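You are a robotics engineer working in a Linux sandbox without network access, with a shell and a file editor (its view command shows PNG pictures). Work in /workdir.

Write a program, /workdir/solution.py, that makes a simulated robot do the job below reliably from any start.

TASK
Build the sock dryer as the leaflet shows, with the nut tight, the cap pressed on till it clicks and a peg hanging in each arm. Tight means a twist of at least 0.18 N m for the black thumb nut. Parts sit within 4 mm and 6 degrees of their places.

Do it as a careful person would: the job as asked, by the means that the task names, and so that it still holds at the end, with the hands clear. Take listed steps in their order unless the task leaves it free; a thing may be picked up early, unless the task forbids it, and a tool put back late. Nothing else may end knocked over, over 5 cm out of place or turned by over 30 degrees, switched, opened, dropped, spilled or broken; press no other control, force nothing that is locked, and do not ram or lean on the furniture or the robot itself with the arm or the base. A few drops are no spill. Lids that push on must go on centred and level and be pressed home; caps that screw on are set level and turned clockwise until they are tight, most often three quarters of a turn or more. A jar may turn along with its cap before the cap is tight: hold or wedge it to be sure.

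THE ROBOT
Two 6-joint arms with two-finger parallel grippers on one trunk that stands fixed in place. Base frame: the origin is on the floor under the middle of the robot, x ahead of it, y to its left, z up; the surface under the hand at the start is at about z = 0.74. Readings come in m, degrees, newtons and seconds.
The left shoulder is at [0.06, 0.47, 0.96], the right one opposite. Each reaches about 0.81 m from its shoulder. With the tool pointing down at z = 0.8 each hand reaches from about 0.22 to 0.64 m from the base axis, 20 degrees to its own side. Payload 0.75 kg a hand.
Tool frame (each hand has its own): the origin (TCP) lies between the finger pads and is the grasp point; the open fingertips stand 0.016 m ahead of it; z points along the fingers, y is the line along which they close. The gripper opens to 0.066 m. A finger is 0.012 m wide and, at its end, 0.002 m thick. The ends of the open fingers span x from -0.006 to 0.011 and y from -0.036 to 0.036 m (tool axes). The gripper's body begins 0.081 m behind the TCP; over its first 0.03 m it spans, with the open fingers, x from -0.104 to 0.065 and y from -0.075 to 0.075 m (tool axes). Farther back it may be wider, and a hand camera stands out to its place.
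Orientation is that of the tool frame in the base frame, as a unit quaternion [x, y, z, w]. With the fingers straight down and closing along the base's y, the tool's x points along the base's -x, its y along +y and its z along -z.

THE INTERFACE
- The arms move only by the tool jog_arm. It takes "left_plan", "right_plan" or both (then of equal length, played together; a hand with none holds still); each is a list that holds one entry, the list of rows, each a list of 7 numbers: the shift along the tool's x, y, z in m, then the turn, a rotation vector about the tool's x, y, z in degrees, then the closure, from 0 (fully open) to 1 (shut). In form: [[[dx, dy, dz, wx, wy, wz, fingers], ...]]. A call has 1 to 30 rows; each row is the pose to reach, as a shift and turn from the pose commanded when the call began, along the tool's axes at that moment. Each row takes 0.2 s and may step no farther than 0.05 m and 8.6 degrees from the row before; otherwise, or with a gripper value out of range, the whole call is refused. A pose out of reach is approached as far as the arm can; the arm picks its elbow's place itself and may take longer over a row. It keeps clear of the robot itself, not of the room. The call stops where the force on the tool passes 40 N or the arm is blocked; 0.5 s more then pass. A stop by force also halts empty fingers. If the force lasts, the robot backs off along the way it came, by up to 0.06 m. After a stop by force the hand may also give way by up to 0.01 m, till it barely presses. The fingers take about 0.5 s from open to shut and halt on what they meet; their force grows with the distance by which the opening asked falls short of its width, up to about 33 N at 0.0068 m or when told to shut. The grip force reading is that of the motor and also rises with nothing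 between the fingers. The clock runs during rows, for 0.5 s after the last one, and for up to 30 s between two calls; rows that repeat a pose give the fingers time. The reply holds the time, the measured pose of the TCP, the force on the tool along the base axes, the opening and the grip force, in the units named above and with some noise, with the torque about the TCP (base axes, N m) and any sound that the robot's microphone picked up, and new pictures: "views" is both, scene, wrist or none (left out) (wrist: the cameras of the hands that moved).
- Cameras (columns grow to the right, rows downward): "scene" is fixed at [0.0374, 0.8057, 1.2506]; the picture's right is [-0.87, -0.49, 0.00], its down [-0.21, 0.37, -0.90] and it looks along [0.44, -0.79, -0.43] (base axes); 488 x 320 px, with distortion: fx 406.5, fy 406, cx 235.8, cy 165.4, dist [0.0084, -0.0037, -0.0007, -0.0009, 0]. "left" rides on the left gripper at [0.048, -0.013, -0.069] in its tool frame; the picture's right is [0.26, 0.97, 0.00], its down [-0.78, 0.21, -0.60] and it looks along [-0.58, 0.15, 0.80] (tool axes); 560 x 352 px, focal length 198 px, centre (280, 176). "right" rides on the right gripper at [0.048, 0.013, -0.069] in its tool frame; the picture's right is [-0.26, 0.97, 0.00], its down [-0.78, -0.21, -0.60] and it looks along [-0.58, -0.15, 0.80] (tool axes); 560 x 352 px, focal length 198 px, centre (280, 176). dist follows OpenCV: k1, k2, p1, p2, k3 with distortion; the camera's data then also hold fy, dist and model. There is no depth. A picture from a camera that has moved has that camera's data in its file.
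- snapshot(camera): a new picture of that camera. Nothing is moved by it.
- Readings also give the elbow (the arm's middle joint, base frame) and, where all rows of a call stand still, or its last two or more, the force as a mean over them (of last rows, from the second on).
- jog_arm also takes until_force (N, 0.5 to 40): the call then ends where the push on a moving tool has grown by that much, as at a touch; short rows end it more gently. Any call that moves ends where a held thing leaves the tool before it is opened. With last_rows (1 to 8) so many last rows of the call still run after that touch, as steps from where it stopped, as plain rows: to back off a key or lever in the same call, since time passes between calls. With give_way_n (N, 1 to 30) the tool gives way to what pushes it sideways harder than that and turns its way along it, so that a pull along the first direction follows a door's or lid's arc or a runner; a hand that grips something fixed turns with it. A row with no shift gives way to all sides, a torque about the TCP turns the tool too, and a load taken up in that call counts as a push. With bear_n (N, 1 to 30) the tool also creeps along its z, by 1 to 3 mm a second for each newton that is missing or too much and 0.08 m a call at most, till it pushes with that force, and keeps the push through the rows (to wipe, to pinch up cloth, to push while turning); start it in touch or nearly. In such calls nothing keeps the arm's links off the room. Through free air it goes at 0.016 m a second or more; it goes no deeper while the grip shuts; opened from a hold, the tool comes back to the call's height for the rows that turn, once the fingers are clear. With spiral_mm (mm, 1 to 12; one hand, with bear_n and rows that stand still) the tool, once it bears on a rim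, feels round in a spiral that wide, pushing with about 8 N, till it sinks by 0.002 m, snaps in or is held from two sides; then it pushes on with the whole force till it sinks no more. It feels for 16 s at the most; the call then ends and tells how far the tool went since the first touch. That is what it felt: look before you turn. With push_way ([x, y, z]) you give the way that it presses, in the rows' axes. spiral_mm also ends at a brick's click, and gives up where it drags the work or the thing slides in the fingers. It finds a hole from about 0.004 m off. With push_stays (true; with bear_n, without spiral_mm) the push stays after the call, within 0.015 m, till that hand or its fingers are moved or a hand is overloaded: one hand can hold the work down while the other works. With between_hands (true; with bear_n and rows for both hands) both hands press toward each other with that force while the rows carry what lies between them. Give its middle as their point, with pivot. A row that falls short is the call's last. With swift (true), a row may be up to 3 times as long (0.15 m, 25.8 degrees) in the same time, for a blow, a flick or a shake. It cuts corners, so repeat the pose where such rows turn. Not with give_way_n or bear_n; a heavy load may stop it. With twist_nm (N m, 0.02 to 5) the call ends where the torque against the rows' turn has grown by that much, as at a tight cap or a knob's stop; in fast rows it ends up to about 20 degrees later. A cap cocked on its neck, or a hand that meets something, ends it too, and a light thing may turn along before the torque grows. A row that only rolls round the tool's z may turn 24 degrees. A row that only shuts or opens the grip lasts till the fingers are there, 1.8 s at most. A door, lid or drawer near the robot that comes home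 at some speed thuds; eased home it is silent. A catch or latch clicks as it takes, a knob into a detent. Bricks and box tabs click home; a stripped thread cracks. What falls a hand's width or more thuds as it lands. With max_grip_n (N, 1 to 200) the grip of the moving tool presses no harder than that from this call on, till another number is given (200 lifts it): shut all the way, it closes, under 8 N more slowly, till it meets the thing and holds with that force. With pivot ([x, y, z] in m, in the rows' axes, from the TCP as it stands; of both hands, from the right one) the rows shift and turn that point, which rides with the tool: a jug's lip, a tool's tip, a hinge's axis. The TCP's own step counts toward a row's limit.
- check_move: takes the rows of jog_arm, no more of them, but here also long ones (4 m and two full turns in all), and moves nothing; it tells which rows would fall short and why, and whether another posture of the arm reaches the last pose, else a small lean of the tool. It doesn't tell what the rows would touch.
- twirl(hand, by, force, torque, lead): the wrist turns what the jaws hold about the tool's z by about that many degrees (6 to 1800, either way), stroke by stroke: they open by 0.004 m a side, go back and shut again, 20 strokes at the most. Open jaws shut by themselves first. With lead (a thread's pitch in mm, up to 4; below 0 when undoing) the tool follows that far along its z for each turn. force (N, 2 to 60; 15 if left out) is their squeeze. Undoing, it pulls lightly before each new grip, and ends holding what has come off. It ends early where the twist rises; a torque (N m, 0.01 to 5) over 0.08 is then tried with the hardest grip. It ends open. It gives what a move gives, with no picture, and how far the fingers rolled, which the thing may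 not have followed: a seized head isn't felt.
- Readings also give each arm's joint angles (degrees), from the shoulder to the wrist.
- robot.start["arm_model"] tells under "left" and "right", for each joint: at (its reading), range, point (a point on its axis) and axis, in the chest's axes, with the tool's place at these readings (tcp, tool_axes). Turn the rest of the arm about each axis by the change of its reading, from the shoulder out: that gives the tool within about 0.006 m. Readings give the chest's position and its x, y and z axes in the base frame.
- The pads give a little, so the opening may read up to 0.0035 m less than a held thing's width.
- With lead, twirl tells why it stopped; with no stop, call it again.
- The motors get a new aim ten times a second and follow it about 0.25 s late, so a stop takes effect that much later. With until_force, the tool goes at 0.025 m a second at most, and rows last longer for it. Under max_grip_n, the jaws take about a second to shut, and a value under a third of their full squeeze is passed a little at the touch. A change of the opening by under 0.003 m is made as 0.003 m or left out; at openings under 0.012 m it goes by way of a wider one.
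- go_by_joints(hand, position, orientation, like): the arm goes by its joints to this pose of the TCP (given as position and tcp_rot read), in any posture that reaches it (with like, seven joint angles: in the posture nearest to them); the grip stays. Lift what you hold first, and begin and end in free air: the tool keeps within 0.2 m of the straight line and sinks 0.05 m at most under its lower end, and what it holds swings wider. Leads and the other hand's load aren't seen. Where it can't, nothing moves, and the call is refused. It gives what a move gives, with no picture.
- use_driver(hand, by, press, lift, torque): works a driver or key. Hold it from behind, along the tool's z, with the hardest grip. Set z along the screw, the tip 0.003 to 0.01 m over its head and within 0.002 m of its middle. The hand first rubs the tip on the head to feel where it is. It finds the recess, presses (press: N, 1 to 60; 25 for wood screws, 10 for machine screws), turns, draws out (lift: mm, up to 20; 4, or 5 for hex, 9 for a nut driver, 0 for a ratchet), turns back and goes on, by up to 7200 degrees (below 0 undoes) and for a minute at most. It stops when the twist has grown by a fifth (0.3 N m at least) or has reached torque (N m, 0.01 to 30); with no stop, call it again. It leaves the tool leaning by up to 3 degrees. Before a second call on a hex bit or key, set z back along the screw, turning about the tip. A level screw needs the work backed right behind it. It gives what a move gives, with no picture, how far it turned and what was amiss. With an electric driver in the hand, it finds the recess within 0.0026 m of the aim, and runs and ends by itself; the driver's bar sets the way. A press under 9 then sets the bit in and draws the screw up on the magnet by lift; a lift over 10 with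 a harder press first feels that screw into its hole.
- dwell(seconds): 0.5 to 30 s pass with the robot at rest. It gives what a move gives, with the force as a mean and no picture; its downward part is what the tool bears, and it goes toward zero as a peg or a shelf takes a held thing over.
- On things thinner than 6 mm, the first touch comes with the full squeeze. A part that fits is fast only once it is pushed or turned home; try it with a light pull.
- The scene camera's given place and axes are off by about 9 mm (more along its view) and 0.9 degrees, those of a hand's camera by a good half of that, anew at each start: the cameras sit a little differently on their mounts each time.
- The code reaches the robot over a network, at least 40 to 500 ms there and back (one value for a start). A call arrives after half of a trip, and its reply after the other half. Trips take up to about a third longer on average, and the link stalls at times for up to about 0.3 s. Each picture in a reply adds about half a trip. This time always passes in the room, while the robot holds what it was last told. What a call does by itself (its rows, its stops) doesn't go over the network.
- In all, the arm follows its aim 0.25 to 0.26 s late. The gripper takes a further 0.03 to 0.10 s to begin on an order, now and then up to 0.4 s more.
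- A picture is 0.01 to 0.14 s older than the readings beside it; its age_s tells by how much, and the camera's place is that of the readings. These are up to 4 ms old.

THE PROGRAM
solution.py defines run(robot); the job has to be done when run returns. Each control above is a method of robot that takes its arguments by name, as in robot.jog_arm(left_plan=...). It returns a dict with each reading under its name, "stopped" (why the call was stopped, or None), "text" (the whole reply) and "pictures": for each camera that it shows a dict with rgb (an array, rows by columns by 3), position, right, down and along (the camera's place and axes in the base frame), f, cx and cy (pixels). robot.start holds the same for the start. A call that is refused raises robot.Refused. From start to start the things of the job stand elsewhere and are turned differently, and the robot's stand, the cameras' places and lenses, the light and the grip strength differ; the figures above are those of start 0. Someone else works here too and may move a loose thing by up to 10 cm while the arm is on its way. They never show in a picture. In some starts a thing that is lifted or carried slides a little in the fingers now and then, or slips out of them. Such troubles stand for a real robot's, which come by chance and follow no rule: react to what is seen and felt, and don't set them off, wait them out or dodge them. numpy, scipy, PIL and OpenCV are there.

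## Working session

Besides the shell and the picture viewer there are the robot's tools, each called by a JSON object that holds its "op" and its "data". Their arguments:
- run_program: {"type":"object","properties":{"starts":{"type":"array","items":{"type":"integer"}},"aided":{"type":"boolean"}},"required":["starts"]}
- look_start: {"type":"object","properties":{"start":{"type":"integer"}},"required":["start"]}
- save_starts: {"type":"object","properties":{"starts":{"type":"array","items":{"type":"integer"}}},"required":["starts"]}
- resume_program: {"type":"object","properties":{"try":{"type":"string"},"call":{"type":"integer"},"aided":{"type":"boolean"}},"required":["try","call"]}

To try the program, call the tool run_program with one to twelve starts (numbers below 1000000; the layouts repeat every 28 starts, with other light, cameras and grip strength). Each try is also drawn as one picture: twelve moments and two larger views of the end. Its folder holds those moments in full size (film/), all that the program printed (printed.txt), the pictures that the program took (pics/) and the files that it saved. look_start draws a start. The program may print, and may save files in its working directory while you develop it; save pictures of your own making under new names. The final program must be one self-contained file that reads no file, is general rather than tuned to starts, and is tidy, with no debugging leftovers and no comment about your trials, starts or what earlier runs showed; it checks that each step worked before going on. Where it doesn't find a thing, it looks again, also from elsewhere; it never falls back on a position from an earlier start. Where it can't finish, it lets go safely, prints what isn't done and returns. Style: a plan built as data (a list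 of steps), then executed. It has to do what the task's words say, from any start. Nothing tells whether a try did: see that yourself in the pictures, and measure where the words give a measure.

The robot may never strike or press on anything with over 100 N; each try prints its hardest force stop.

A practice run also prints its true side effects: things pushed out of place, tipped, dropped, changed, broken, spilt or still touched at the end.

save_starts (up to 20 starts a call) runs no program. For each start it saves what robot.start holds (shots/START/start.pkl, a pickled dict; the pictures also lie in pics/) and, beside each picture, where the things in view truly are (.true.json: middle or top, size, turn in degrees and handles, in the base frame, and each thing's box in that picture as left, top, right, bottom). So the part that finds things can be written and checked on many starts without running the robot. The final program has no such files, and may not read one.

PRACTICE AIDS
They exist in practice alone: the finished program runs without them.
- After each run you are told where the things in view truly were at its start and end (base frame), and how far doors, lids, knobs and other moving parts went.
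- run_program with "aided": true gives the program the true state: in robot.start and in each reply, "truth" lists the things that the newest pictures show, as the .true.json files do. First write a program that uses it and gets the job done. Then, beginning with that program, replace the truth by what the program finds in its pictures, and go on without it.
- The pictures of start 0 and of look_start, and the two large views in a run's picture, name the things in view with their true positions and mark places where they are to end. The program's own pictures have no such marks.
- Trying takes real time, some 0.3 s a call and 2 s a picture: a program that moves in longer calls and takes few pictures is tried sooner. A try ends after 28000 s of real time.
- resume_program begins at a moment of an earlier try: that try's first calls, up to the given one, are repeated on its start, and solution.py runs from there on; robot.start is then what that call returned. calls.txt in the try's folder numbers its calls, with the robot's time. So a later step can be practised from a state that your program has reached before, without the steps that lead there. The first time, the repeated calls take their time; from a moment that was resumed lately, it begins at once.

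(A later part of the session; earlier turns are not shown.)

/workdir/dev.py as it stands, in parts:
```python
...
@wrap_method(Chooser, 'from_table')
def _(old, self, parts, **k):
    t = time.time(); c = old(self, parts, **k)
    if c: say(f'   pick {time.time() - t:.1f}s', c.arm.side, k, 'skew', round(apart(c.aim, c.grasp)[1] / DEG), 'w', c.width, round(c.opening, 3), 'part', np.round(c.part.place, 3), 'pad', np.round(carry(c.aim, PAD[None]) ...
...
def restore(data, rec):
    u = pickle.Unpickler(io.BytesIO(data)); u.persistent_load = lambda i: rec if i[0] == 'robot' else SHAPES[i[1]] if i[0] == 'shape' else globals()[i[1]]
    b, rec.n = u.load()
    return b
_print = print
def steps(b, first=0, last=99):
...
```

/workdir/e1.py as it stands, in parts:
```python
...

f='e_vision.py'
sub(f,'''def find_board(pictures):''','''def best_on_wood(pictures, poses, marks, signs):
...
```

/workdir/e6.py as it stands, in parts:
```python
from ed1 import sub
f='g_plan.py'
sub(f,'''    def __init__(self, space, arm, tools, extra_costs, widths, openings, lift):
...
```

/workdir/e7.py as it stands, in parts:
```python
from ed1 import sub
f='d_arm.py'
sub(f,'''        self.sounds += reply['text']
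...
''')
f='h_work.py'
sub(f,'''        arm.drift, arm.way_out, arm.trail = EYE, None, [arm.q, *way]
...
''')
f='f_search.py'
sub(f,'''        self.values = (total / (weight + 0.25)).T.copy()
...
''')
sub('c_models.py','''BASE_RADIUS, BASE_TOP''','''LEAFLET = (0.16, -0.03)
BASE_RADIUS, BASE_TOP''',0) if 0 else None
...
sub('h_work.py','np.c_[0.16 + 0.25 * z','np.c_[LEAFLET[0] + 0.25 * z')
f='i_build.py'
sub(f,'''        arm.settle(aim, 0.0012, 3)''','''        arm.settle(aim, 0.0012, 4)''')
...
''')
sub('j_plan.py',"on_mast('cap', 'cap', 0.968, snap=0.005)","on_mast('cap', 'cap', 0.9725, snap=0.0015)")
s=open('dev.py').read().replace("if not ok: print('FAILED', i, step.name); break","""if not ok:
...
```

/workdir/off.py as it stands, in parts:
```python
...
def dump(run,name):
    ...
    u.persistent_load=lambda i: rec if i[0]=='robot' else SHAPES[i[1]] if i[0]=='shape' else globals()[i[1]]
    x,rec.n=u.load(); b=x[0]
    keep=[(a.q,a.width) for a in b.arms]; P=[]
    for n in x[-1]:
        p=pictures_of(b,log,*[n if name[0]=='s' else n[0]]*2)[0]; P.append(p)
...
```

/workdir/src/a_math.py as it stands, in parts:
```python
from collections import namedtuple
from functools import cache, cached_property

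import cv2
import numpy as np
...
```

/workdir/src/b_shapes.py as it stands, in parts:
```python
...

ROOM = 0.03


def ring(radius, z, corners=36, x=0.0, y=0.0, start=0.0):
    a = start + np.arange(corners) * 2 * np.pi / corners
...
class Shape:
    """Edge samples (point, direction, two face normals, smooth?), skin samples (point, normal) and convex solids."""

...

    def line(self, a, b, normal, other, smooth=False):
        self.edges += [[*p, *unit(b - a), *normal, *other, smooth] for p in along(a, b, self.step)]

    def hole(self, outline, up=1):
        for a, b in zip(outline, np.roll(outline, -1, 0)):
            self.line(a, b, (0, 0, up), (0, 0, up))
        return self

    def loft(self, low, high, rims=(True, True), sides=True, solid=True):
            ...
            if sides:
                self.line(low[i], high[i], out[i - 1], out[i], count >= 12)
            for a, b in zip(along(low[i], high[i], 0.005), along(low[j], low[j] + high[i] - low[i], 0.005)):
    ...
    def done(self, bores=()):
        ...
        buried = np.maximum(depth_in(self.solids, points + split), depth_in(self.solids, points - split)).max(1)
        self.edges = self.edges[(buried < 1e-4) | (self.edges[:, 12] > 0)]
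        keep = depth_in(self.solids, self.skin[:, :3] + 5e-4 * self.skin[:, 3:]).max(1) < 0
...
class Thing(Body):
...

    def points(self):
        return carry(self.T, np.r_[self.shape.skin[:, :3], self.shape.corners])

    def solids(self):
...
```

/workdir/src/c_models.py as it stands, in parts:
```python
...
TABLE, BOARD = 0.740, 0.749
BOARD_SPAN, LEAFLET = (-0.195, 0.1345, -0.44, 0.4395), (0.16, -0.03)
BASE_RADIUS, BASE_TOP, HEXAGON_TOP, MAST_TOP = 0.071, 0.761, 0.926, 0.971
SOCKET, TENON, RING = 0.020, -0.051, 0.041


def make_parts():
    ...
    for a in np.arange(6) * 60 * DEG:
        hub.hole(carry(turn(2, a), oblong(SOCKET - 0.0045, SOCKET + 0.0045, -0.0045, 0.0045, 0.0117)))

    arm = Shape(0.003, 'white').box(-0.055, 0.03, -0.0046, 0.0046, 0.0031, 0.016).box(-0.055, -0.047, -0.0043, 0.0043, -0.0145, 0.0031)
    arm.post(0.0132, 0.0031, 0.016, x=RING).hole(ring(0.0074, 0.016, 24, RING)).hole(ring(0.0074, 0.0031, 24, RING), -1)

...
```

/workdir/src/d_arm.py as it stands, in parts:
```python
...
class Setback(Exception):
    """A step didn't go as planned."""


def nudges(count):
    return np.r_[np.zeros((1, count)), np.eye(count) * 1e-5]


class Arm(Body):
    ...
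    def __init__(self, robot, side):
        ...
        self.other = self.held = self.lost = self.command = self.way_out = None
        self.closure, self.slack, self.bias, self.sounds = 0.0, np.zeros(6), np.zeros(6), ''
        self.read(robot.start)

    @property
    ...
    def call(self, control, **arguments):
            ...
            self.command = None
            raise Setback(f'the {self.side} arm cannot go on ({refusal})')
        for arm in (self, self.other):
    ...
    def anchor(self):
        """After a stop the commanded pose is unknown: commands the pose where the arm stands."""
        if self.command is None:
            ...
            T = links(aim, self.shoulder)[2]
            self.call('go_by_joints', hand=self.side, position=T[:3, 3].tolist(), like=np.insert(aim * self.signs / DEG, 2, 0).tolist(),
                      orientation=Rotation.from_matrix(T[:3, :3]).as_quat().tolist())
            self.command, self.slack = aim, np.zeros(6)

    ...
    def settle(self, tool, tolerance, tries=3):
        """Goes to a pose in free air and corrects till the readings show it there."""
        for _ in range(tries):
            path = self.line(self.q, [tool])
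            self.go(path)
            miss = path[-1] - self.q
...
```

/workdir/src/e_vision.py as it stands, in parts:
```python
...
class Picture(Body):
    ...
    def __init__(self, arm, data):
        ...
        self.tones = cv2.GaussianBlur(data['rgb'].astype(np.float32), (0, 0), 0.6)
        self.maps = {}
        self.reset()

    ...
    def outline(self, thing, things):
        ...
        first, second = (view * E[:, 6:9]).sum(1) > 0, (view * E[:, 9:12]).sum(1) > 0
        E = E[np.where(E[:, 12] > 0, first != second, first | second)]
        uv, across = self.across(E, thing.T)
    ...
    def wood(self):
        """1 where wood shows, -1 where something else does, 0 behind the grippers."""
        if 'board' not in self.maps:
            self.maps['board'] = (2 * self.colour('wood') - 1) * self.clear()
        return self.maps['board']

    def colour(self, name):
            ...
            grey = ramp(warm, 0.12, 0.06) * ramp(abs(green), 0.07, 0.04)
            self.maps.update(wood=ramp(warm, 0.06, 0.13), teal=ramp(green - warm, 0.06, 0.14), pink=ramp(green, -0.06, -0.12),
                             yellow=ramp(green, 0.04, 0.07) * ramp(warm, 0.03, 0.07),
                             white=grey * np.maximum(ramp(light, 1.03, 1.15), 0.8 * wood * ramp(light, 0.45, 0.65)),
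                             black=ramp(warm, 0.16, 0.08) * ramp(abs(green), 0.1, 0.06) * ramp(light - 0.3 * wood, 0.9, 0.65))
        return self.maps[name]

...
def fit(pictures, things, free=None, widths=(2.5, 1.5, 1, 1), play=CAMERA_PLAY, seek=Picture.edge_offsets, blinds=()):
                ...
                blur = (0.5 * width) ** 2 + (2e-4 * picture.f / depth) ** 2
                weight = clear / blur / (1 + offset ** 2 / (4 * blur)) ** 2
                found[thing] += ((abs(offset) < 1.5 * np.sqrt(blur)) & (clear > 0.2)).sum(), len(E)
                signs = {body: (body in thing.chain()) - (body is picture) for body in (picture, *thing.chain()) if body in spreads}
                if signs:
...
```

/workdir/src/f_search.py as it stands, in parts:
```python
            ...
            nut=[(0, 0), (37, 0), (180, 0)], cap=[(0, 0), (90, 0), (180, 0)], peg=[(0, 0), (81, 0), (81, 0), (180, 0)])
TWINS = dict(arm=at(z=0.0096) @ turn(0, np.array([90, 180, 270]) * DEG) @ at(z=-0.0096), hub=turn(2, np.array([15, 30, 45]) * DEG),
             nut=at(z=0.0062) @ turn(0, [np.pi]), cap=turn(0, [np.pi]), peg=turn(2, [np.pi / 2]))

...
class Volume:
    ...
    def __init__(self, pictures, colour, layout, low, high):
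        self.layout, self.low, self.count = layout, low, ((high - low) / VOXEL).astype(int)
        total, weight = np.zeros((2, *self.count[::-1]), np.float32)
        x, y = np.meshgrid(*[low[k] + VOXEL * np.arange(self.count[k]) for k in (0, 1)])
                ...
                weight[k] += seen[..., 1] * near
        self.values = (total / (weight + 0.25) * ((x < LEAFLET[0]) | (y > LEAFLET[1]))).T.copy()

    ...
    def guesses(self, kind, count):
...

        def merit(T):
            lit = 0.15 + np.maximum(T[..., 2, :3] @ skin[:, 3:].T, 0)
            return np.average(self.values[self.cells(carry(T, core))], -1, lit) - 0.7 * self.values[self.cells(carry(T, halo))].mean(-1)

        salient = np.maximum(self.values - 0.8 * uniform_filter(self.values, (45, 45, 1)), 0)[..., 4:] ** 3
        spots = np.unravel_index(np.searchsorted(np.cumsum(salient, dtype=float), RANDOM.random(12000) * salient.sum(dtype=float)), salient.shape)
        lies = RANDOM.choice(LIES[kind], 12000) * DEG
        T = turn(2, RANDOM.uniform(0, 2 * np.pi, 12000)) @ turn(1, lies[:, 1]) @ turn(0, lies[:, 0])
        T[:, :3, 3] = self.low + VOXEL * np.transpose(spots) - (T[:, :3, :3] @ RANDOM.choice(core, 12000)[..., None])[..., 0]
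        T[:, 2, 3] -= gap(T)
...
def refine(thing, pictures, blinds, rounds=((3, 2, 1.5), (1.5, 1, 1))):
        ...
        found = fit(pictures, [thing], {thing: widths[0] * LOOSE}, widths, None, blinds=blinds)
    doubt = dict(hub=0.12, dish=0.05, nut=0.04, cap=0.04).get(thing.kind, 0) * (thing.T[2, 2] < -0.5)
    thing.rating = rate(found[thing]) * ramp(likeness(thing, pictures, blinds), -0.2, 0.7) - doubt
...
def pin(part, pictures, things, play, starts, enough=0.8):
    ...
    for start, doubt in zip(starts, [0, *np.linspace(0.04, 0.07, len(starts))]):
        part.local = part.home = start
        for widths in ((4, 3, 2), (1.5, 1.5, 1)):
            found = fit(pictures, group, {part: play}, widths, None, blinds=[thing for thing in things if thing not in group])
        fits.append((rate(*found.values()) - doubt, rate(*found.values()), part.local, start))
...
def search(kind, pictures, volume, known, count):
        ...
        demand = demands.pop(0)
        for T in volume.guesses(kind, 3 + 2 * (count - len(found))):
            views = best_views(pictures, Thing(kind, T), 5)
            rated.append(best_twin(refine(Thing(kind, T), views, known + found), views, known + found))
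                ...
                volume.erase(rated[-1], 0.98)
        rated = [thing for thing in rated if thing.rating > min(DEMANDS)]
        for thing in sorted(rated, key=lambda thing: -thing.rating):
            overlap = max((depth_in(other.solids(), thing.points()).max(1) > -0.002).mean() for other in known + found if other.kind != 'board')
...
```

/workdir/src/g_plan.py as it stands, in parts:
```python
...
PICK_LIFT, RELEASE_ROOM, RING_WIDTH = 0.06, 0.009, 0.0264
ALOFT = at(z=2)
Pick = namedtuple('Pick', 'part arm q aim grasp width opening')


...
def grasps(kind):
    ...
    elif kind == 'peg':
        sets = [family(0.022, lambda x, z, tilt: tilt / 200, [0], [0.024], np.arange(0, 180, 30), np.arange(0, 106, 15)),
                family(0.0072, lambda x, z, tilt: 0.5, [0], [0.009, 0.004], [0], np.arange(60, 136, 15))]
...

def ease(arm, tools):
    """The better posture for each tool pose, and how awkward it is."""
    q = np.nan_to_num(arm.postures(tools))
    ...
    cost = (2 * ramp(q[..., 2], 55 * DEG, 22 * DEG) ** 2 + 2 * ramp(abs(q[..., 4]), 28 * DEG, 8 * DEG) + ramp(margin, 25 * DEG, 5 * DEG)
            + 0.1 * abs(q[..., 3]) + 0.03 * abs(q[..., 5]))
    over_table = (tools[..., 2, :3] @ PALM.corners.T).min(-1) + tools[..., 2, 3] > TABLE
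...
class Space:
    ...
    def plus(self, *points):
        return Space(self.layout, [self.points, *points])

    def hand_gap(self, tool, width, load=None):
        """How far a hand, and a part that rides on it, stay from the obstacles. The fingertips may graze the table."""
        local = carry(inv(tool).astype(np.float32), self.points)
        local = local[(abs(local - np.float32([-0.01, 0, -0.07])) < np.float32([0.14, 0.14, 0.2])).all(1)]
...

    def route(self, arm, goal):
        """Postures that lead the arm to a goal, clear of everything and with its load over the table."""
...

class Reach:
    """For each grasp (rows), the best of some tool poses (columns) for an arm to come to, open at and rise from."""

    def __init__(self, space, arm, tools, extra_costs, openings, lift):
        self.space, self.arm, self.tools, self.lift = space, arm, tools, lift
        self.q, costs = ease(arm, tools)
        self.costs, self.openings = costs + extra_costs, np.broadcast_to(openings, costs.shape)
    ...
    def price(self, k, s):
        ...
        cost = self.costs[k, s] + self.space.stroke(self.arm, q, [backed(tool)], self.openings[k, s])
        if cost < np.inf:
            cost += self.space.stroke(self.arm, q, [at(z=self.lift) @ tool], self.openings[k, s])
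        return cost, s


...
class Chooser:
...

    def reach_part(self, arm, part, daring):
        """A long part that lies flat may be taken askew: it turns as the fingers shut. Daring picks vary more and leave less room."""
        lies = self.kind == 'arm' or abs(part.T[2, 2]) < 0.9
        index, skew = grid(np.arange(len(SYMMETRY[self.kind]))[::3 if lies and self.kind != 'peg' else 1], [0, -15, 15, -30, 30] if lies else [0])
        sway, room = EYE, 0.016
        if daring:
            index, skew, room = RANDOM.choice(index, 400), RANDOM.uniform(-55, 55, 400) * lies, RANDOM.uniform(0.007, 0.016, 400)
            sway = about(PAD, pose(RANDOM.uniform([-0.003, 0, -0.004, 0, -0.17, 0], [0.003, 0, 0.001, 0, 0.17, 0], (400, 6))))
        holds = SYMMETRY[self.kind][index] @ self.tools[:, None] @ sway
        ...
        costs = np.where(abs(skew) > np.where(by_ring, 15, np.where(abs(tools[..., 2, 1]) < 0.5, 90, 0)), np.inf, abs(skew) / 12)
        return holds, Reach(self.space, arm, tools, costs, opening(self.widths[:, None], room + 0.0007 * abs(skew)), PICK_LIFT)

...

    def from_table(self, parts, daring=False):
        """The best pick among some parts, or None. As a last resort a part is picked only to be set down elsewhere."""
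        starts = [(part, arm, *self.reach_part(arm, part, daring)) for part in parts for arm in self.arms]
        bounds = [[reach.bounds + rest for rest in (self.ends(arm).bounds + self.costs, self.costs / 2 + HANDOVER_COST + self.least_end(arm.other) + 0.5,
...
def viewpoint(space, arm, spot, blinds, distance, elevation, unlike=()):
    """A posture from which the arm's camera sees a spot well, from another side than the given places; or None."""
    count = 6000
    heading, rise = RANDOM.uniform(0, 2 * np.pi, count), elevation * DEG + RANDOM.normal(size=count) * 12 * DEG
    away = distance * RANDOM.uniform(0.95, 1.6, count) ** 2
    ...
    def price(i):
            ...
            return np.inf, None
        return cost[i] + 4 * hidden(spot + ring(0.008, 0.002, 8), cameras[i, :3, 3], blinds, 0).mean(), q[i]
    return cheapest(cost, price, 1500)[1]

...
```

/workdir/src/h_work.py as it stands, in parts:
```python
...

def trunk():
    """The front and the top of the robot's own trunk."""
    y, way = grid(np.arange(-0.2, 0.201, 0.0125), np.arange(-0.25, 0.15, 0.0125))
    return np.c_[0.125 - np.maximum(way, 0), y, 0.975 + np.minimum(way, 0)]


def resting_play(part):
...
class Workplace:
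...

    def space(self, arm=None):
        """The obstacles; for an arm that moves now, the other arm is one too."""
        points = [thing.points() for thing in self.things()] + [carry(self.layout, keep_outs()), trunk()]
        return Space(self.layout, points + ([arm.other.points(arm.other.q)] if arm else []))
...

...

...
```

View /workdir/v/a.png

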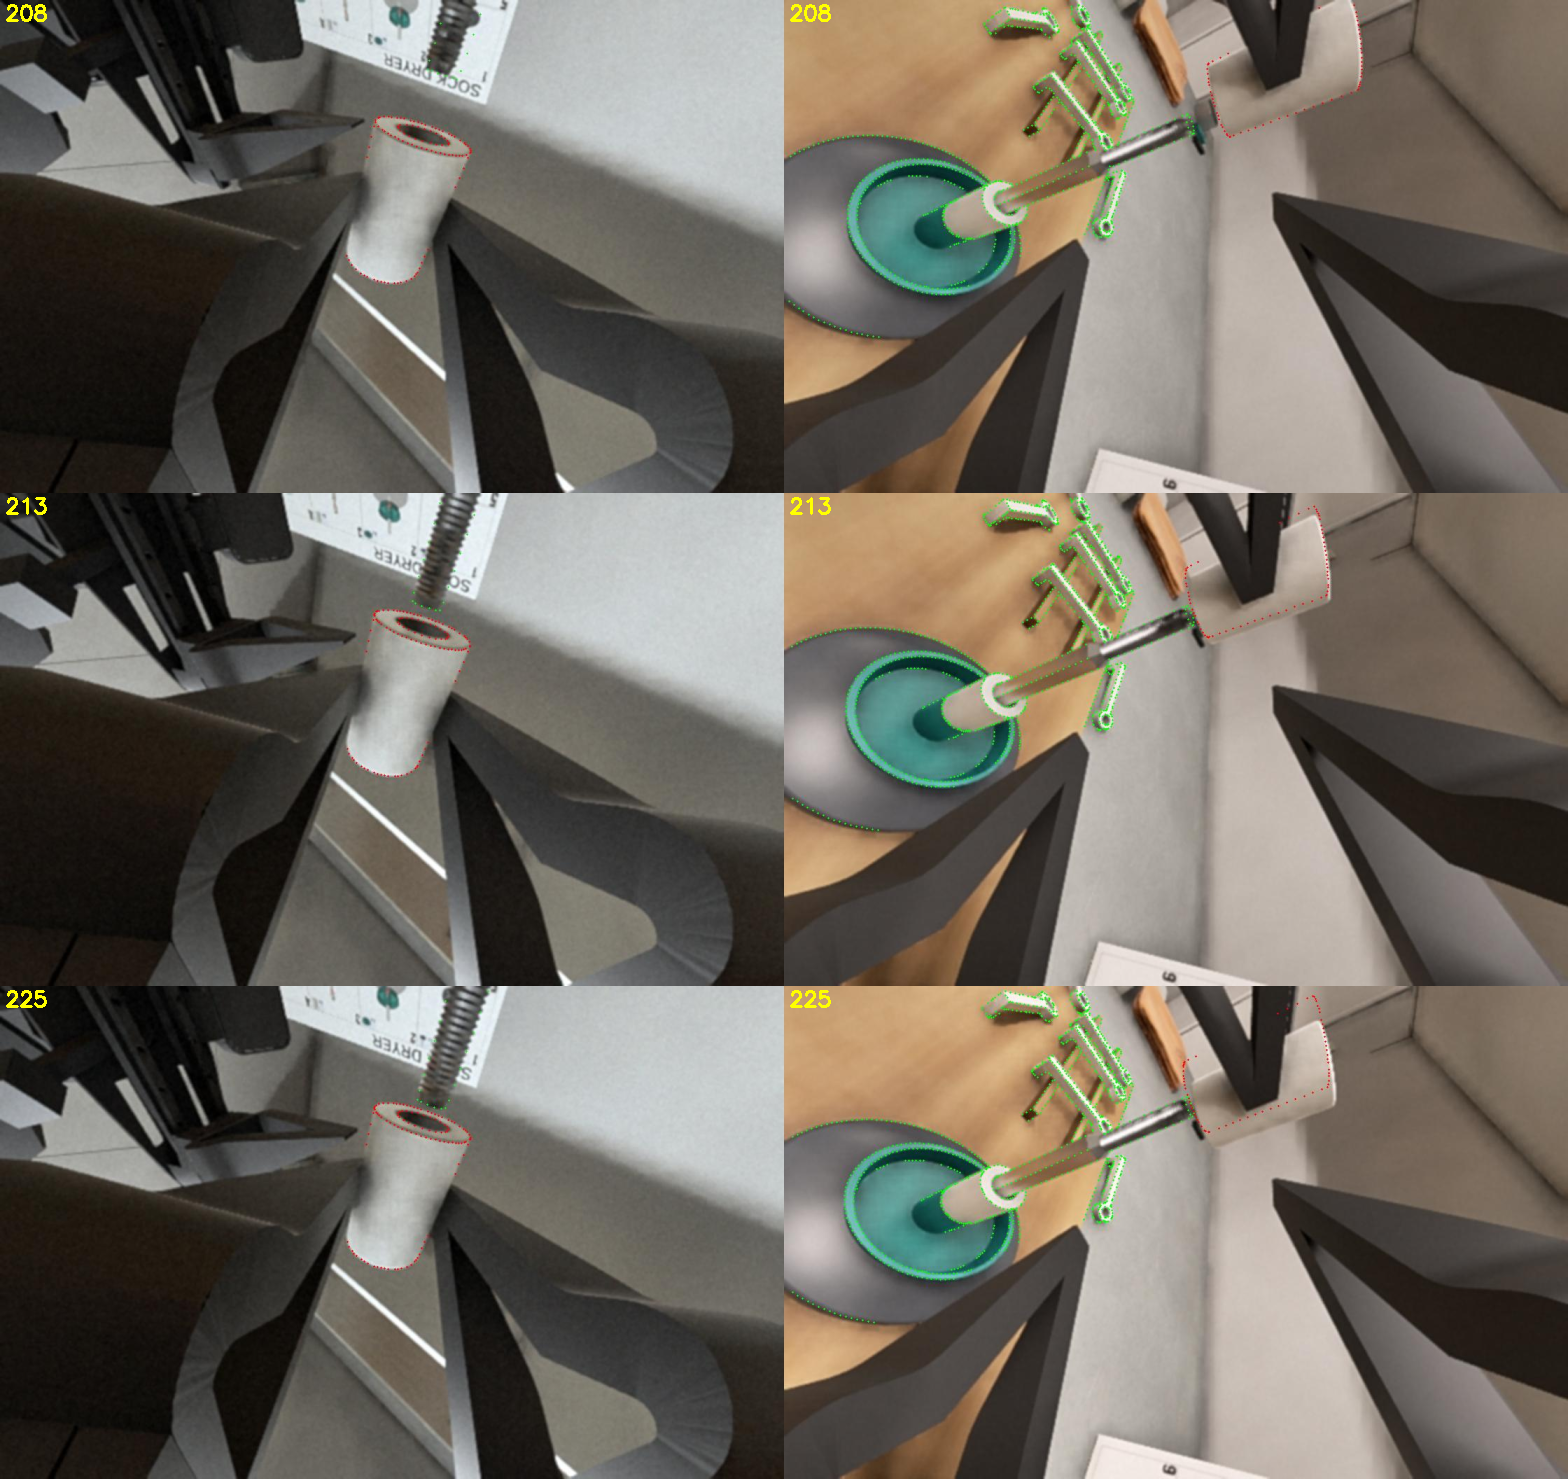

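```bash
cd /workdir; export OMP_NUM_THREADS=1 OPENBLAS_NUM_THREADS=1; cat ed1.py; cat > e8.py <<'E'
from ed1 import sub
# shapes
sub('b_shapes.py','''    """Edge samples (point, direction, two face normals, smooth?), skin samples (point, normal) and convex solids."""''',
'''    """Edge samples (point, direction, two face normals, style), skin samples (point, normal) and convex solids."""''')
sub('b_shapes.py','ROOM = 0.03\n','ROOM = 0.03\n# Styles of edges: a rounded one shows only in outline, and an absent one marks a face as plain.\nSHARP, ROUNDED, ABSENT = 0, 1, -1\n')
sub('b_shapes.py','''smooth=False):
        self.edges += [[*p, *unit(b - a), *normal, *other, smooth]''','''style=SHARP):
        self.edges += [[*p, *unit(b - a), *normal, *other, style]''')
sub('b_shapes.py','''up=1):
        for a, b in zip(outline, np.roll(outline, -1, 0)):
            self.line(a, b, (0, 0, up), (0, 0, up))''','''up=1, style=SHARP):
        for a, b in zip(outline, np.roll(outline, -1, 0)):
            self.line(a, b, (0, 0, up), (0, 0, up), style)''')
sub('b_shapes.py','out[i], count >= 12)','out[i], ROUNDED if count >= 12 else SHARP)')
sub('b_shapes.py','(self.edges[:, 12] > 0)','(self.edges[:, 12] == ROUNDED)')
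sub('b_shapes.py','''    def points(self):
        return carry(self.T, np.r_[self.shape.skin[:, :3], self.shape.corners])
''','''    def points(self, shrink=0):
        skin = self.shape.skin
        return carry(self.T, skin[:, :3] - shrink * skin[:, 3:] if shrink else np.r_[skin[:, :3], self.shape.corners])
''')
sub('c_models.py','''SOCKET + 0.0045, -0.0045, 0.0045, 0.0117)))
''','''SOCKET + 0.0045, -0.0045, 0.0045, 0.0117)))
    for radius in (SOCKET - 0.0042, SOCKET + 0.0046):
        hub.hole(ring(radius, -0.0117), -1, ABSENT)
''')
sub('c_models.py','''SOCKET, TENON, RING = 0.020, -0.051, 0.041
''','''SOCKET, TENON, RING = 0.020, -0.051, 0.041
RACK = at(0.0755, -0.175 - 0.047 * np.arange(6), 0.789) @ turn(2, np.pi / 2)
''')
# arm
sub('d_arm.py','''    """A step didn't go as planned."""
''','''    """A step didn't go as planned."""


class Blocked(Setback):
    """No move was made."""
''')
sub('d_arm.py',"raise Setback(f'the {self.side} arm cannot go on ({refusal})')","raise Blocked(f'the {self.side} arm cannot go on ({refusal})')")
sub('d_arm.py',"self.sounds = 0.0, np.zeros(6), np.zeros(6), ''\n","self.sounds = 0.0, np.zeros(6), np.zeros(6), ''\n        self.whim, self.anchored = np.zeros((2, 6)), False\n")
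sub('d_arm.py','''commands the pose where the arm stands."""''','''commands the pose where the arm stands, or else guesses that it is that."""''')
sub('d_arm.py','''            self.call('go_by_joints', hand=self.side, position=T[:3, 3].tolist(), like=np.insert(aim * self.signs / DEG, 2, 0).tolist(),
                      orientation=Rotation.from_matrix(T[:3, :3]).as_quat().tolist())
''','''            self.anchored = False
            with suppress(Blocked):
                self.call('go_by_joints', hand=self.side, position=T[:3, 3].tolist(), like=np.insert(aim * self.signs / DEG, 2, 0).tolist(),
                          orientation=Rotation.from_matrix(T[:3, :3]).as_quat().tolist())
                self.anchored = True
''')
sub('a_math.py','from functools','from contextlib import suppress\nfrom functools')
# vision
sub('e_vision.py','np.where(E[:, 12] > 0, first','np.where(E[:, 12] == ROUNDED, first')
sub('e_vision.py','''                weight = clear / blur / (1 + offset ** 2 / (4 * blur)) ** 2
                found[thing] += ((abs(offset) < 1.5 * np.sqrt(blur)) & (clear > 0.2)).sum(), len(E)
''','''                real, met = E[:, 12] != ABSENT, (abs(offset) < 1.5 * np.sqrt(blur)) & (clear > 0.2)
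                weight = real * clear / blur / (1 + offset ** 2 / (4 * blur)) ** 2
                found[thing] += (met == real).sum(), len(E)
''')
sub('e_vision.py',"        self.maps = {}\n","        self.maps, self.woods = {}, None\n")
sub('e_vision.py','''        if 'board' not in self.maps:
            self.maps['board'] = (2 * self.colour('wood') - 1) * self.clear()
        return self.maps['board']
''','''        if self.woods is None:
            self.woods = (2 * self.colour('wood') - 1) * self.clear()
        return self.woods
''')
sub('e_vision.py','''            self.maps.update(wood=ramp(warm, 0.06, 0.13), teal=ramp(green - warm, 0.06, 0.14), pink=ramp(green, -0.06, -0.12),
                             yellow=ramp(green, 0.04, 0.07) * ramp(warm, 0.03, 0.07),
                             white=grey * np.maximum(ramp(light, 1.03, 1.15), 0.8 * wood * ramp(light, 0.45, 0.65)),
                             black=ramp(warm, 0.16, 0.08) * ramp(abs(green), 0.1, 0.06) * ramp(light - 0.3 * wood, 0.9, 0.65))
''','''            maps = dict(wood=ramp(warm, 0.06, 0.13), teal=ramp(green - warm, 0.06, 0.14), pink=ramp(green, -0.06, -0.12),
                        yellow=ramp(green, 0.04, 0.07) * ramp(warm, 0.03, 0.07),
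                        white=grey * np.maximum(ramp(light, 1.03, 1.15), 0.8 * wood * ramp(light, 0.45, 0.65)),
                        black=ramp(warm, 0.16, 0.08) * ramp(abs(green), 0.1, 0.06) * ramp(light - 0.3 * wood, 0.9, 0.65))
            self.maps = {name: maps[name]}
''')
# search
sub('f_search.py','hub=turn(2, np.array([15, 30, 45]) * DEG),\n             nut','\n             hub=np.r_[turn(2, np.array([15, 30, 45]) * DEG), turn(0, np.pi) @ turn(2, np.array([0, 15, 30, 45]) * DEG)],\n             nut')
sub('f_search.py','@ at(z=-0.0096), \n','@ at(z=-0.0096),\n')
sub('f_search.py','''        total, weight = np.zeros((2, *self.count[::-1]), np.float32)''','''        total, weight = np.zeros(self.count[::-1], np.float32), np.full(self.count[::-1], 0.25, np.float32)''')
sub('f_search.py','''        self.values = (total / (weight + 0.25) * ((x < LEAFLET[0]) | (y > LEAFLET[1]))).T.copy()''','''        total /= weight
        total *= (x < LEAFLET[0]) | (y > LEAFLET[1])
        self.values = total.T''')
sub('f_search.py','''        def merit(T):
            lit''','''        def merit(T):
            if len(T) > 1000:
                return np.concatenate([merit(some) for some in np.array_split(T, 12)])
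            lit''')
sub('f_search.py','''        salient = np.maximum(self.values - 0.8 * uniform_filter(self.values, (45, 45, 1)), 0)[..., 4:] ** 3
        spots = np.unravel_index(np.searchsorted(np.cumsum(salient, dtype=float), RANDOM.random(12000) * salient.sum(dtype=float)), salient.shape)
''','''        coarse = self.values[::2, ::2, 4:]
        salient = np.maximum(coarse - 0.8 * uniform_filter(coarse, (23, 23, 1)), 0) ** 3
        spots = np.unravel_index(np.searchsorted(np.cumsum(salient, dtype=float), RANDOM.random(12000) * salient.sum(dtype=float)), salient.shape)
''')
sub('f_search.py','VOXEL * np.transpose(spots) -','VOXEL * np.transpose(spots) * [2, 2, 1] -')
sub('f_search.py','doubt = dict(hub=0.12, dish','doubt = dict(hub=0.05, dish')
sub('f_search.py','''        part.local = part.home = start
''','''        part.local = part.home = start
        doubt += 0.06 * (part.base is not None and apart(start, starts[0])[1] > 14 * DEG)
''')
sub('f_search.py','''        for T in volume.guesses(kind, 3 + 2 * (count - len(found))):
''','''        for T in [*volume.guesses(kind, 3 + 2 * (count - len(found))), *volume.layout @ RACK[:6 * (kind == 'peg' and not rated)]]:
''')
sub('f_search.py','''        rated = [thing for thing in rated if thing.rating > min(DEMANDS)]
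''','''        rated = [thing for thing in rated if thing.rating > min(DEMANDS) and (inv(volume.layout) @ thing.T)[0, 3] > TABLE_EDGE + 0.008]
''')
sub('c_models.py','BOARD_SPAN, LEAFLET = (-0.195, 0.1345, -0.44, 0.4395), (0.16, -0.03)','BOARD_SPAN, TABLE_EDGE, LEAFLET = (-0.195, 0.1345, -0.44, 0.4395), -0.24, (0.17, -0.03)')
# workplace
sub('h_work.py','''def trunk():
    """The front and the top of the robot's own trunk."""
    y, way = grid(np.arange(-0.2, 0.201, 0.0125), np.arange(-0.25, 0.15, 0.0125))
    return np.c_[0.125 - np.maximum(way, 0), y, 0.975 + np.minimum(way, 0)]
''','''def trunk():
    """The front and the top of the platform that the robot's arms stand on, and their feet."""
    y, way = grid(np.arange(-0.6, 0.601, 0.015), np.arange(-0.105, 0.1, 0.015))
    feet = [ring(0.07, z, 24, 0.06, side) for z in np.arange(0.86, 1.01, 0.015) for side in (-0.47, 0.47)]
    return np.concatenate([np.c_[0.155 - np.maximum(way, 0), y, 0.845 + np.minimum(way, 0)], *feet])
''')
sub('h_work.py','''    def space(self, arm=None):
        """The obstacles; for an arm that moves now, the other arm is one too."""
        points = [thing.points() for thing in self.things()] +''','''    def space(self, arm=None, brushed=()):
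        """The obstacles; for an arm that moves now, the other arm is one too. Things that may be brushed count as a little smaller."""
        points = [thing.points(0.003 * (thing in brushed)) for thing in self.things()] +''')
sub('h_work.py','''        arm.go(way)
''','''        arm.go(way)
        if not arm.anchored:
            arm.command = None
''')
sub('h_work.py','''    def park(self, arm):
        home = self.posture(arm, *HOME)
        if abs(arm.q - home).max() > 8 * DEG:
            self.travel(arm, home)
''','''    def go_home(self, arm):
        home = self.posture(arm, *HOME)
        if abs(arm.q - home).max() > 8 * DEG:
            self.travel(arm, home)

    def park(self, arm):
        """Takes an arm out of the way; where it is hemmed in, the other one goes first."""
        try:
            self.go_home(arm)
        except Blocked:
            self.go_home(arm.other)
            self.go_home(arm)
''')
sub('h_work.py','''        blinds = self.things() + hand_at(arm.other.T, arm.other.width) + [arm.other.held] * bool(arm.other.held)
        q = viewpoint(self.space(arm).plus(*obstacles), arm, spot, blinds, distance, elevation, unlike)
''','''        blinds = self.things() + hand_at(arm.other.T, arm.other.width)
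        q = viewpoint(self.space(arm).plus(*obstacles), arm, spot, blinds, distance, elevation, unlike)
''')
sub('h_work.py','''[Thing('peg', self.layout @ at(0.0755, -0.175 - 0.047 * k, 0.789) @ turn(2, np.pi / 2)) for k in range(6)]''','''[Thing('peg', slot) for slot in self.layout @ RACK]''')
sub('h_work.py','''        volume = cache(lambda colour: Volume(pictures, colour, self.layout, np.array([-0.25, -0.55, TABLE - 0.002]), np.array([0.32, 0.6, 0.81])))
        for kind in filter(self.missing, kinds):
            for thing in self.things()[1:]:
                volume(SHAPES[kind].colour).erase(thing)
            self.loose += search(kind, pictures, volume(SHAPES[kind].colour), self.things(), self.missing(kind))
''','''        for kind in filter(self.missing, kinds):
            volume = Volume(pictures, SHAPES[kind].colour, self.layout, np.array([-0.26, -0.62, TABLE - 0.002]), np.array([0.32, 0.6, 0.81]))
            for thing in self.things()[1:]:
                volume.erase(thing)
            self.loose += search(kind, pictures, volume, self.things(), self.missing(kind))
''')
# planning
sub('g_plan.py','[0], [0.024], np.arange(0, 180, 30)','[0], [0.027], np.arange(0, 180, 30)')
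sub('g_plan.py','''+ 0.1 * abs(q[..., 3]) + 0.03 * abs(q[..., 5]))''','''+ 0.1 * abs(q[..., 3]) + 0.03 * abs(q[..., 5]) + np.c_['-1', np.sin(4 * q), np.cos(4 * q)] @ arm.whim.ravel())''')
sub('g_plan.py',"np.c_['-1', np.sin(4 * q), np.cos(4 * q)] @ arm.whim.ravel())","np.sin(4 * q + arm.whim[0]) @ arm.whim[1])")
sub('g_plan.py','and how awkward it is."""',"and how awkward it is; the arm's whim varies that, so that a failed choice isn't repeated.\"\"\"")
s=open('src/g_plan.py').read(); a=s.index('    def route('); z=s.index('class Reach:')
s=s[:a]+'''    def stopovers(self, arm, q):
        """Postures by which an arm may get away from a tight one: back, away from the mast, towards the shoulder, and up."""
        tool, stops = arm.tool(q), [q]
        ways = [backed(tool, 1)[:3, 3] - tool[:3, 3]] + [unit(way * [1, 1, 0]) for way in (tool[:3, 3] - self.layout[:3, 3], arm.shoulder[:3, 3] - tool[:3, 3])]
        for way, distance in product(ways, (0.07, 0.15)):
            if (path := arm.trace(blend(tool, at(*way * distance) @ tool, 6), q)) is not None:
                stops.append(path[-1])
        return stops[1:] + [stop - [0, lift * DEG, 0, 0, 0, 0] for stop, lift in [(q, 8), *product(stops, [20])]]

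    def route(self, arm, goal):
        """Postures that lead the arm to a goal, with its load over the table and as much room round it as can be had."""
        ends = [self.gap(arm, q, arm.width, arm.held, -1) - 0.002 for q in (arm.q, goal)]
        front = min(max(0.2, self.layout[0, 3] - 0.2 if arm.held else 0), arm.place[0], arm.tool(goal)[0, 3]) - 0.01

        @cache
        def free(a, b, room):
            path = arm.between([stops[a], stops[b]], 0.015)
            tools = arm.tool(path)
            near = [ends[k] + 0.25 * np.maximum(apart(tools, arm.tool(stops[k]))[0] - 0.03, 0) for k in (0, 1)]
            needs = np.minimum(np.minimum(*near), room)
            return tools[:, 0, 3].min() > front and all(self.gap(arm, path[i], arm.width, arm.held) >= needs[i] for i in RANDOM.permutation(len(path)))

        stops, seeds = [arm.q, goal], [arm.q, goal, *arm.trail, *self.stopovers(arm, arm.q), *self.stopovers(arm, goal)]
        samples = seeds[2:] + [arm.q + (goal - arm.q) * RANDOM.random() + RANDOM.normal(size=6) * spread * JOINT_SPREAD - [0, 0.2, 0, 0, 0, 0]
                               for spread in np.linspace(0.1, 0.7, 70)]
        for room in (0.02, 0.012, 0.007):
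            stops += [q for q in np.clip(samples, LOW + [0.1, 0.1, 0.4, 0.1, 0.1, 0.1], HIGH - 0.02)
                      if arm.tool(q)[0, 3] > front and self.gap(arm, q, arm.width, arm.held) > min(room, min(ends) + 0.008)]
            lengths = norm((np.array(stops)[:, None] - stops) * [1, 1, 1, 0.4, 0.4, 0.2]) + 0.1
            while (way := shortest(lengths)):
                blocked = next((pair for pair in zip(way, way[1:]) if not free(*sorted(pair), room)), None)
                if not blocked:
                    return [stops[i] for i in way[1:]]
                lengths[blocked] = lengths[blocked[::-1]] = np.inf
            samples = RANDOM.choice(seeds, 50) + RANDOM.normal(size=(50, 6)) * 0.2 * JOINT_SPREAD
        raise Blocked(f'no free way for the {arm.side} arm')


'''+s[z:]
open('src/g_plan.py','w').write(s)
sub('g_plan.py','''def ease(arm, tools):''','''def shortest(lengths):
    """The shortest way from the first node of a graph to the second, or None."""
    before, way = dijkstra(lengths, indices=1, return_predecessors=True)[1], [0]
    while way[-1] >= 0 and way[-1] != 1:
        way.append(before[way[-1]])
    return way if way[-1] == 1 else None


def ease(arm, tools):''')
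sub('g_plan.py','ALOFT = at(z=2)\n','ALOFT = at(z=2)\nJOINT_SPREAD = np.array([0.6, 0.5, 0.7, 1, 1, 1])\n')
sub('a_math.py','cached_property\n','cached_property\nfrom itertools import product\n')
sub('g_plan.py','''        return Space(self.layout, [self.points, *points])
''','''        return Space(self.layout, [self.points, *points])

    def without(self, thing):
        return Space(self.layout, [self.points[depth_in(thing.solids(), self.points).max(1) < -0.001]])
''')
sub('g_plan.py','''    def __init__(self, space, arm, tools, extra_costs, openings, lift):
        self.space, self.arm, self.tools, self.lift = space, arm, tools, lift
''','''    def __init__(self, space, arm, tools, extra_costs, openings, lift, can_shut=lambda k, tool: True):
        self.space, self.arm, self.tools, self.lift, self.can_shut = space, arm, tools, lift, can_shut
''')
sub('g_plan.py','''        if cost < np.inf:
            cost += self.space.stroke(self.arm, q, [at(z=self.lift) @ tool], self.openings[k, s])
        return cost, s
''','''        if cost == np.inf or not self.can_shut(k, tool):
            return np.inf, s
        return cost + self.space.stroke(self.arm, q, [at(z=self.lift) @ tool], self.openings[k, s]), s
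''')
sub('g_plan.py','def reach_part(self, arm, part, daring):','def reach_part(self, space, arm, part, daring):')
sub('g_plan.py','''        index, skew = grid(np.arange(len(SYMMETRY[self.kind]))[::3 if lies and self.kind != 'peg' else 1], [0, -15, 15, -30, 30] if lies else [0])
        sway, room = EYE, 0.016
''','''        turns, rest = np.arange(len(SYMMETRY[self.kind])), space.without(part)
        index, skew = grid(turns[::3 if lies and len(turns) > 6 else 1], [0, -15, 15, -30, 30] if lies and self.kind != 'hub' else [0])
        sway, room = EYE, 0.011 if self.kind == 'peg' else 0.016
''')
sub('g_plan.py','RANDOM.uniform(-55, 55, 400) * lies, RANDOM','RANDOM.uniform(-55, 55, 400) * skew.any(), RANDOM')
sub('g_plan.py','[-0.003, 0, -0.004, 0, -0.17, 0], [0.003, 0, 0.001, 0, 0.17, 0]','[-0.004, 0, -0.004, 0, -0.17, 0], [0.004, 0, 0.001, 0, 0.17, 0]')
sub('g_plan.py','''        return holds, Reach(self.space, arm, tools, costs, opening(self.widths[:, None], room + 0.0007 * abs(skew)), PICK_LIFT)''',
'''        return holds, Reach(space, arm, tools, costs, opening(self.widths[:, None], room + 0.0007 * abs(skew)), PICK_LIFT,
                            lambda k, tool: rest.hand_gap(tool, self.widths[k]) > 0.001)''')
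sub('g_plan.py','def from_table(self, parts, daring=False):','def from_table(self, space, parts, daring=False):')
sub('g_plan.py','self.reach_part(arm, part, daring)) for','self.reach_part(space, arm, part, daring)) for')
sub('g_plan.py','''sees a spot well, from another side than the given places; or None."""
    count = 6000
''','''sees a spot well, and what the other hand holds, from another side than the given places; or None."""
    count, load = 6000, [arm.other.held] * bool(arm.other.held)
''')
sub('g_plan.py','''        return cost[i] + 4 * hidden(spot + ring(0.008, 0.002, 8), cameras[i, :3, 3], blinds, 0).mean(), q[i]
''','''        sights = [(spot + ring(0.008, 0.002, 8), blinds + load)] + [(carry(part.T, part.shape.corners), blinds) for part in load]
        return cost[i] + 4 * sum(hidden(points, cameras[i, :3, 3], things, 0).mean() for points, things in sights), q[i]
''')
sub('i_build.py','''                pick = chooser.from_table(parts) or chooser.from_table(parts, daring=True)
''','''                pick = chooser.from_table(self.space(), parts) or chooser.from_table(self.space(), parts, daring=True) \\
                    or chooser.from_table(self.space(brushed=set(self.things()) - set(parts)), parts, daring=True)
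''')
sub('j_plan.py','''    for _ in range(tries):
        try:
''','''    for setbacks in range(tries):
        for arm in builder.arms:
            arm.whim = RANDOM.normal(size=(2, 6)) * [[np.pi], [0.12 * min(setbacks, 4)]]
        try:
''')
E
python3 e8.py && sed -i 's/def _(old, self, parts, \*\*k):/def _(old, self, space, parts, **k):/; s/c = old(self, parts, \*\*k)/c = old(self, space, parts, **k)/' dev.py && python3 - <<'E'
s=open('/workdir/dev.py').read()
s=s.replace("    b, rec.n = u.load()\n","    b, rec.n = u.load()\n    for a in b.arms: a.__dict__.setdefault('whim', np.zeros((2, 6))); a.__dict__.setdefault('anchored', True)\n")
open('/workdir/dev.py','w').write(s)
s=open('/workdir/off.py').read()
s=s.replace("x,rec.n=u.load(); b=x[0]\n","x,rec.n=u.load(); b=x[0]\n    for a in b.arms: a.__dict__.setdefault('whim', np.zeros((2, 6))); a.__dict__.setdefault('anchored', True)\n")
open('/workdir/off.py','w').write(s)
E
python3 t41.py
```

```text
def sub(f,a,b,n=1):
    s=open('src/'+f).read(); assert s.count(a)>=1,(f,a); assert n!=1 or s.count(a)==1,(f,a,s.count(a)); open('src/'+f,'w').write(s.replace(a,b))
left q [-67.  51.  66.  48.  44.  98.] goal [-24. -15. 104.  -4.  91. -23.] place [ 0.382 -0.079  0.824] [0.305 0.35  1.071] w 0.0659 other [ 0.457 -0.077  1.011] [ 52.  33.  56. -25.  79.  66.]
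 ends [np.float32(0.0093), np.float32(0.027)]
    arm [np.float32(0.016), np.float32(0.027)]
    arm [np.float32(0.0093), np.float32(0.027)]
 ok 5 3.227435350418091
right q [ 52.  33.  56. -25.  79.  66.] goal [ 24. -15. 104.   1.  92.  26.] place [ 0.457 -0.077  1.011] [ 0.305 -0.35   1.071] w 0.0659 other [ 0.382 -0.079  0.824] [-67.  51.  66.  48.  44.  98.]
 ends [np.float32(0.027), np.float32(0.027)]
 ok 5 0.5967915058135986
left q [-28. -17. 106.   2.  91. -24.] goal [-28. -17. 106.   2.  91. -25.] place [0.306 0.35  1.069] [0.305 0.35  1.071] w 0.0658 other [0.427 0.003 1.019] [53. 29. 62. -2. 59.  4.]
 ends [np.float32(0.027), np.float32(0.027)]
 ok 5 0.46742820739746094
right q [53. 29. 62. -2. 59.  4.] goal [ 26. -17. 106.   0.  91.  28.] place [0.427 0.003 1.019] [ 0.305 -0.35   1.071] w 0.0661 other [0.306 0.35  1.069] [-28. -17. 106.   2.  91. -24.]
 ends [np.float32(0.027), np.float32(0.027)]
 ok 5 0.6359570026397705
```

```bash
cd /workdir; ls; wc -l src/*; free -m; nproc
```

```text
ba0.pkl
ck.py
ck_h014.pkl
ck_n019.pkl
conv.py
cr.py
dev.py
e1.py
e2.py
e3.py
e4.py
e5.py
e6.py
e7.py
e8.py
ed1.py
ex6.py
ex7.py
ex_lib.py
geo0.py
kin0.py
lg.py
lib1.py
mk.py
model0.py
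mont.py
o1.txt
o2.txt
off.py
old
pics
pv.py
replay.py
runs
s1.py
s2.py
s3.py
s4.py
s5.py
s6.py
s7.py
s8.py
s9.py
sh.py
shots
solution.py
src
start0
t10.py
t11.py
t12.py
t13.py
t14.py
t15.py
t16.py
t17.py
t18.py
t19.py
t20.py
t21.py
t22.py
t23.py
t24.py
t25.py
t26.py
t27.py
t28.py
t29.py
t30.py
t31.py
t32.py
t33.py
t34.py
t35.py
t36.py
t37.py
t38.py
t39.py
t40.py
t41.py
t42.py
t43.py
t44.py
t8.py
t9.py
tab.py
v
   130 src/a_math.py
   155 src/b_shapes.py
    78 src/c_models.py
   235 src/d_arm.py
   226 src/e_vision.py
   174 src/f_search.py
   378 src/g_plan.py
   211 src/h_work.py
   309 src/i_build.py
    62 src/j_plan.py
  1958 total
               total        used        free      shared  buff/cache   available
Mem:            3984         363        3473          13         379        3621
Swap:              0           0           0
2
```

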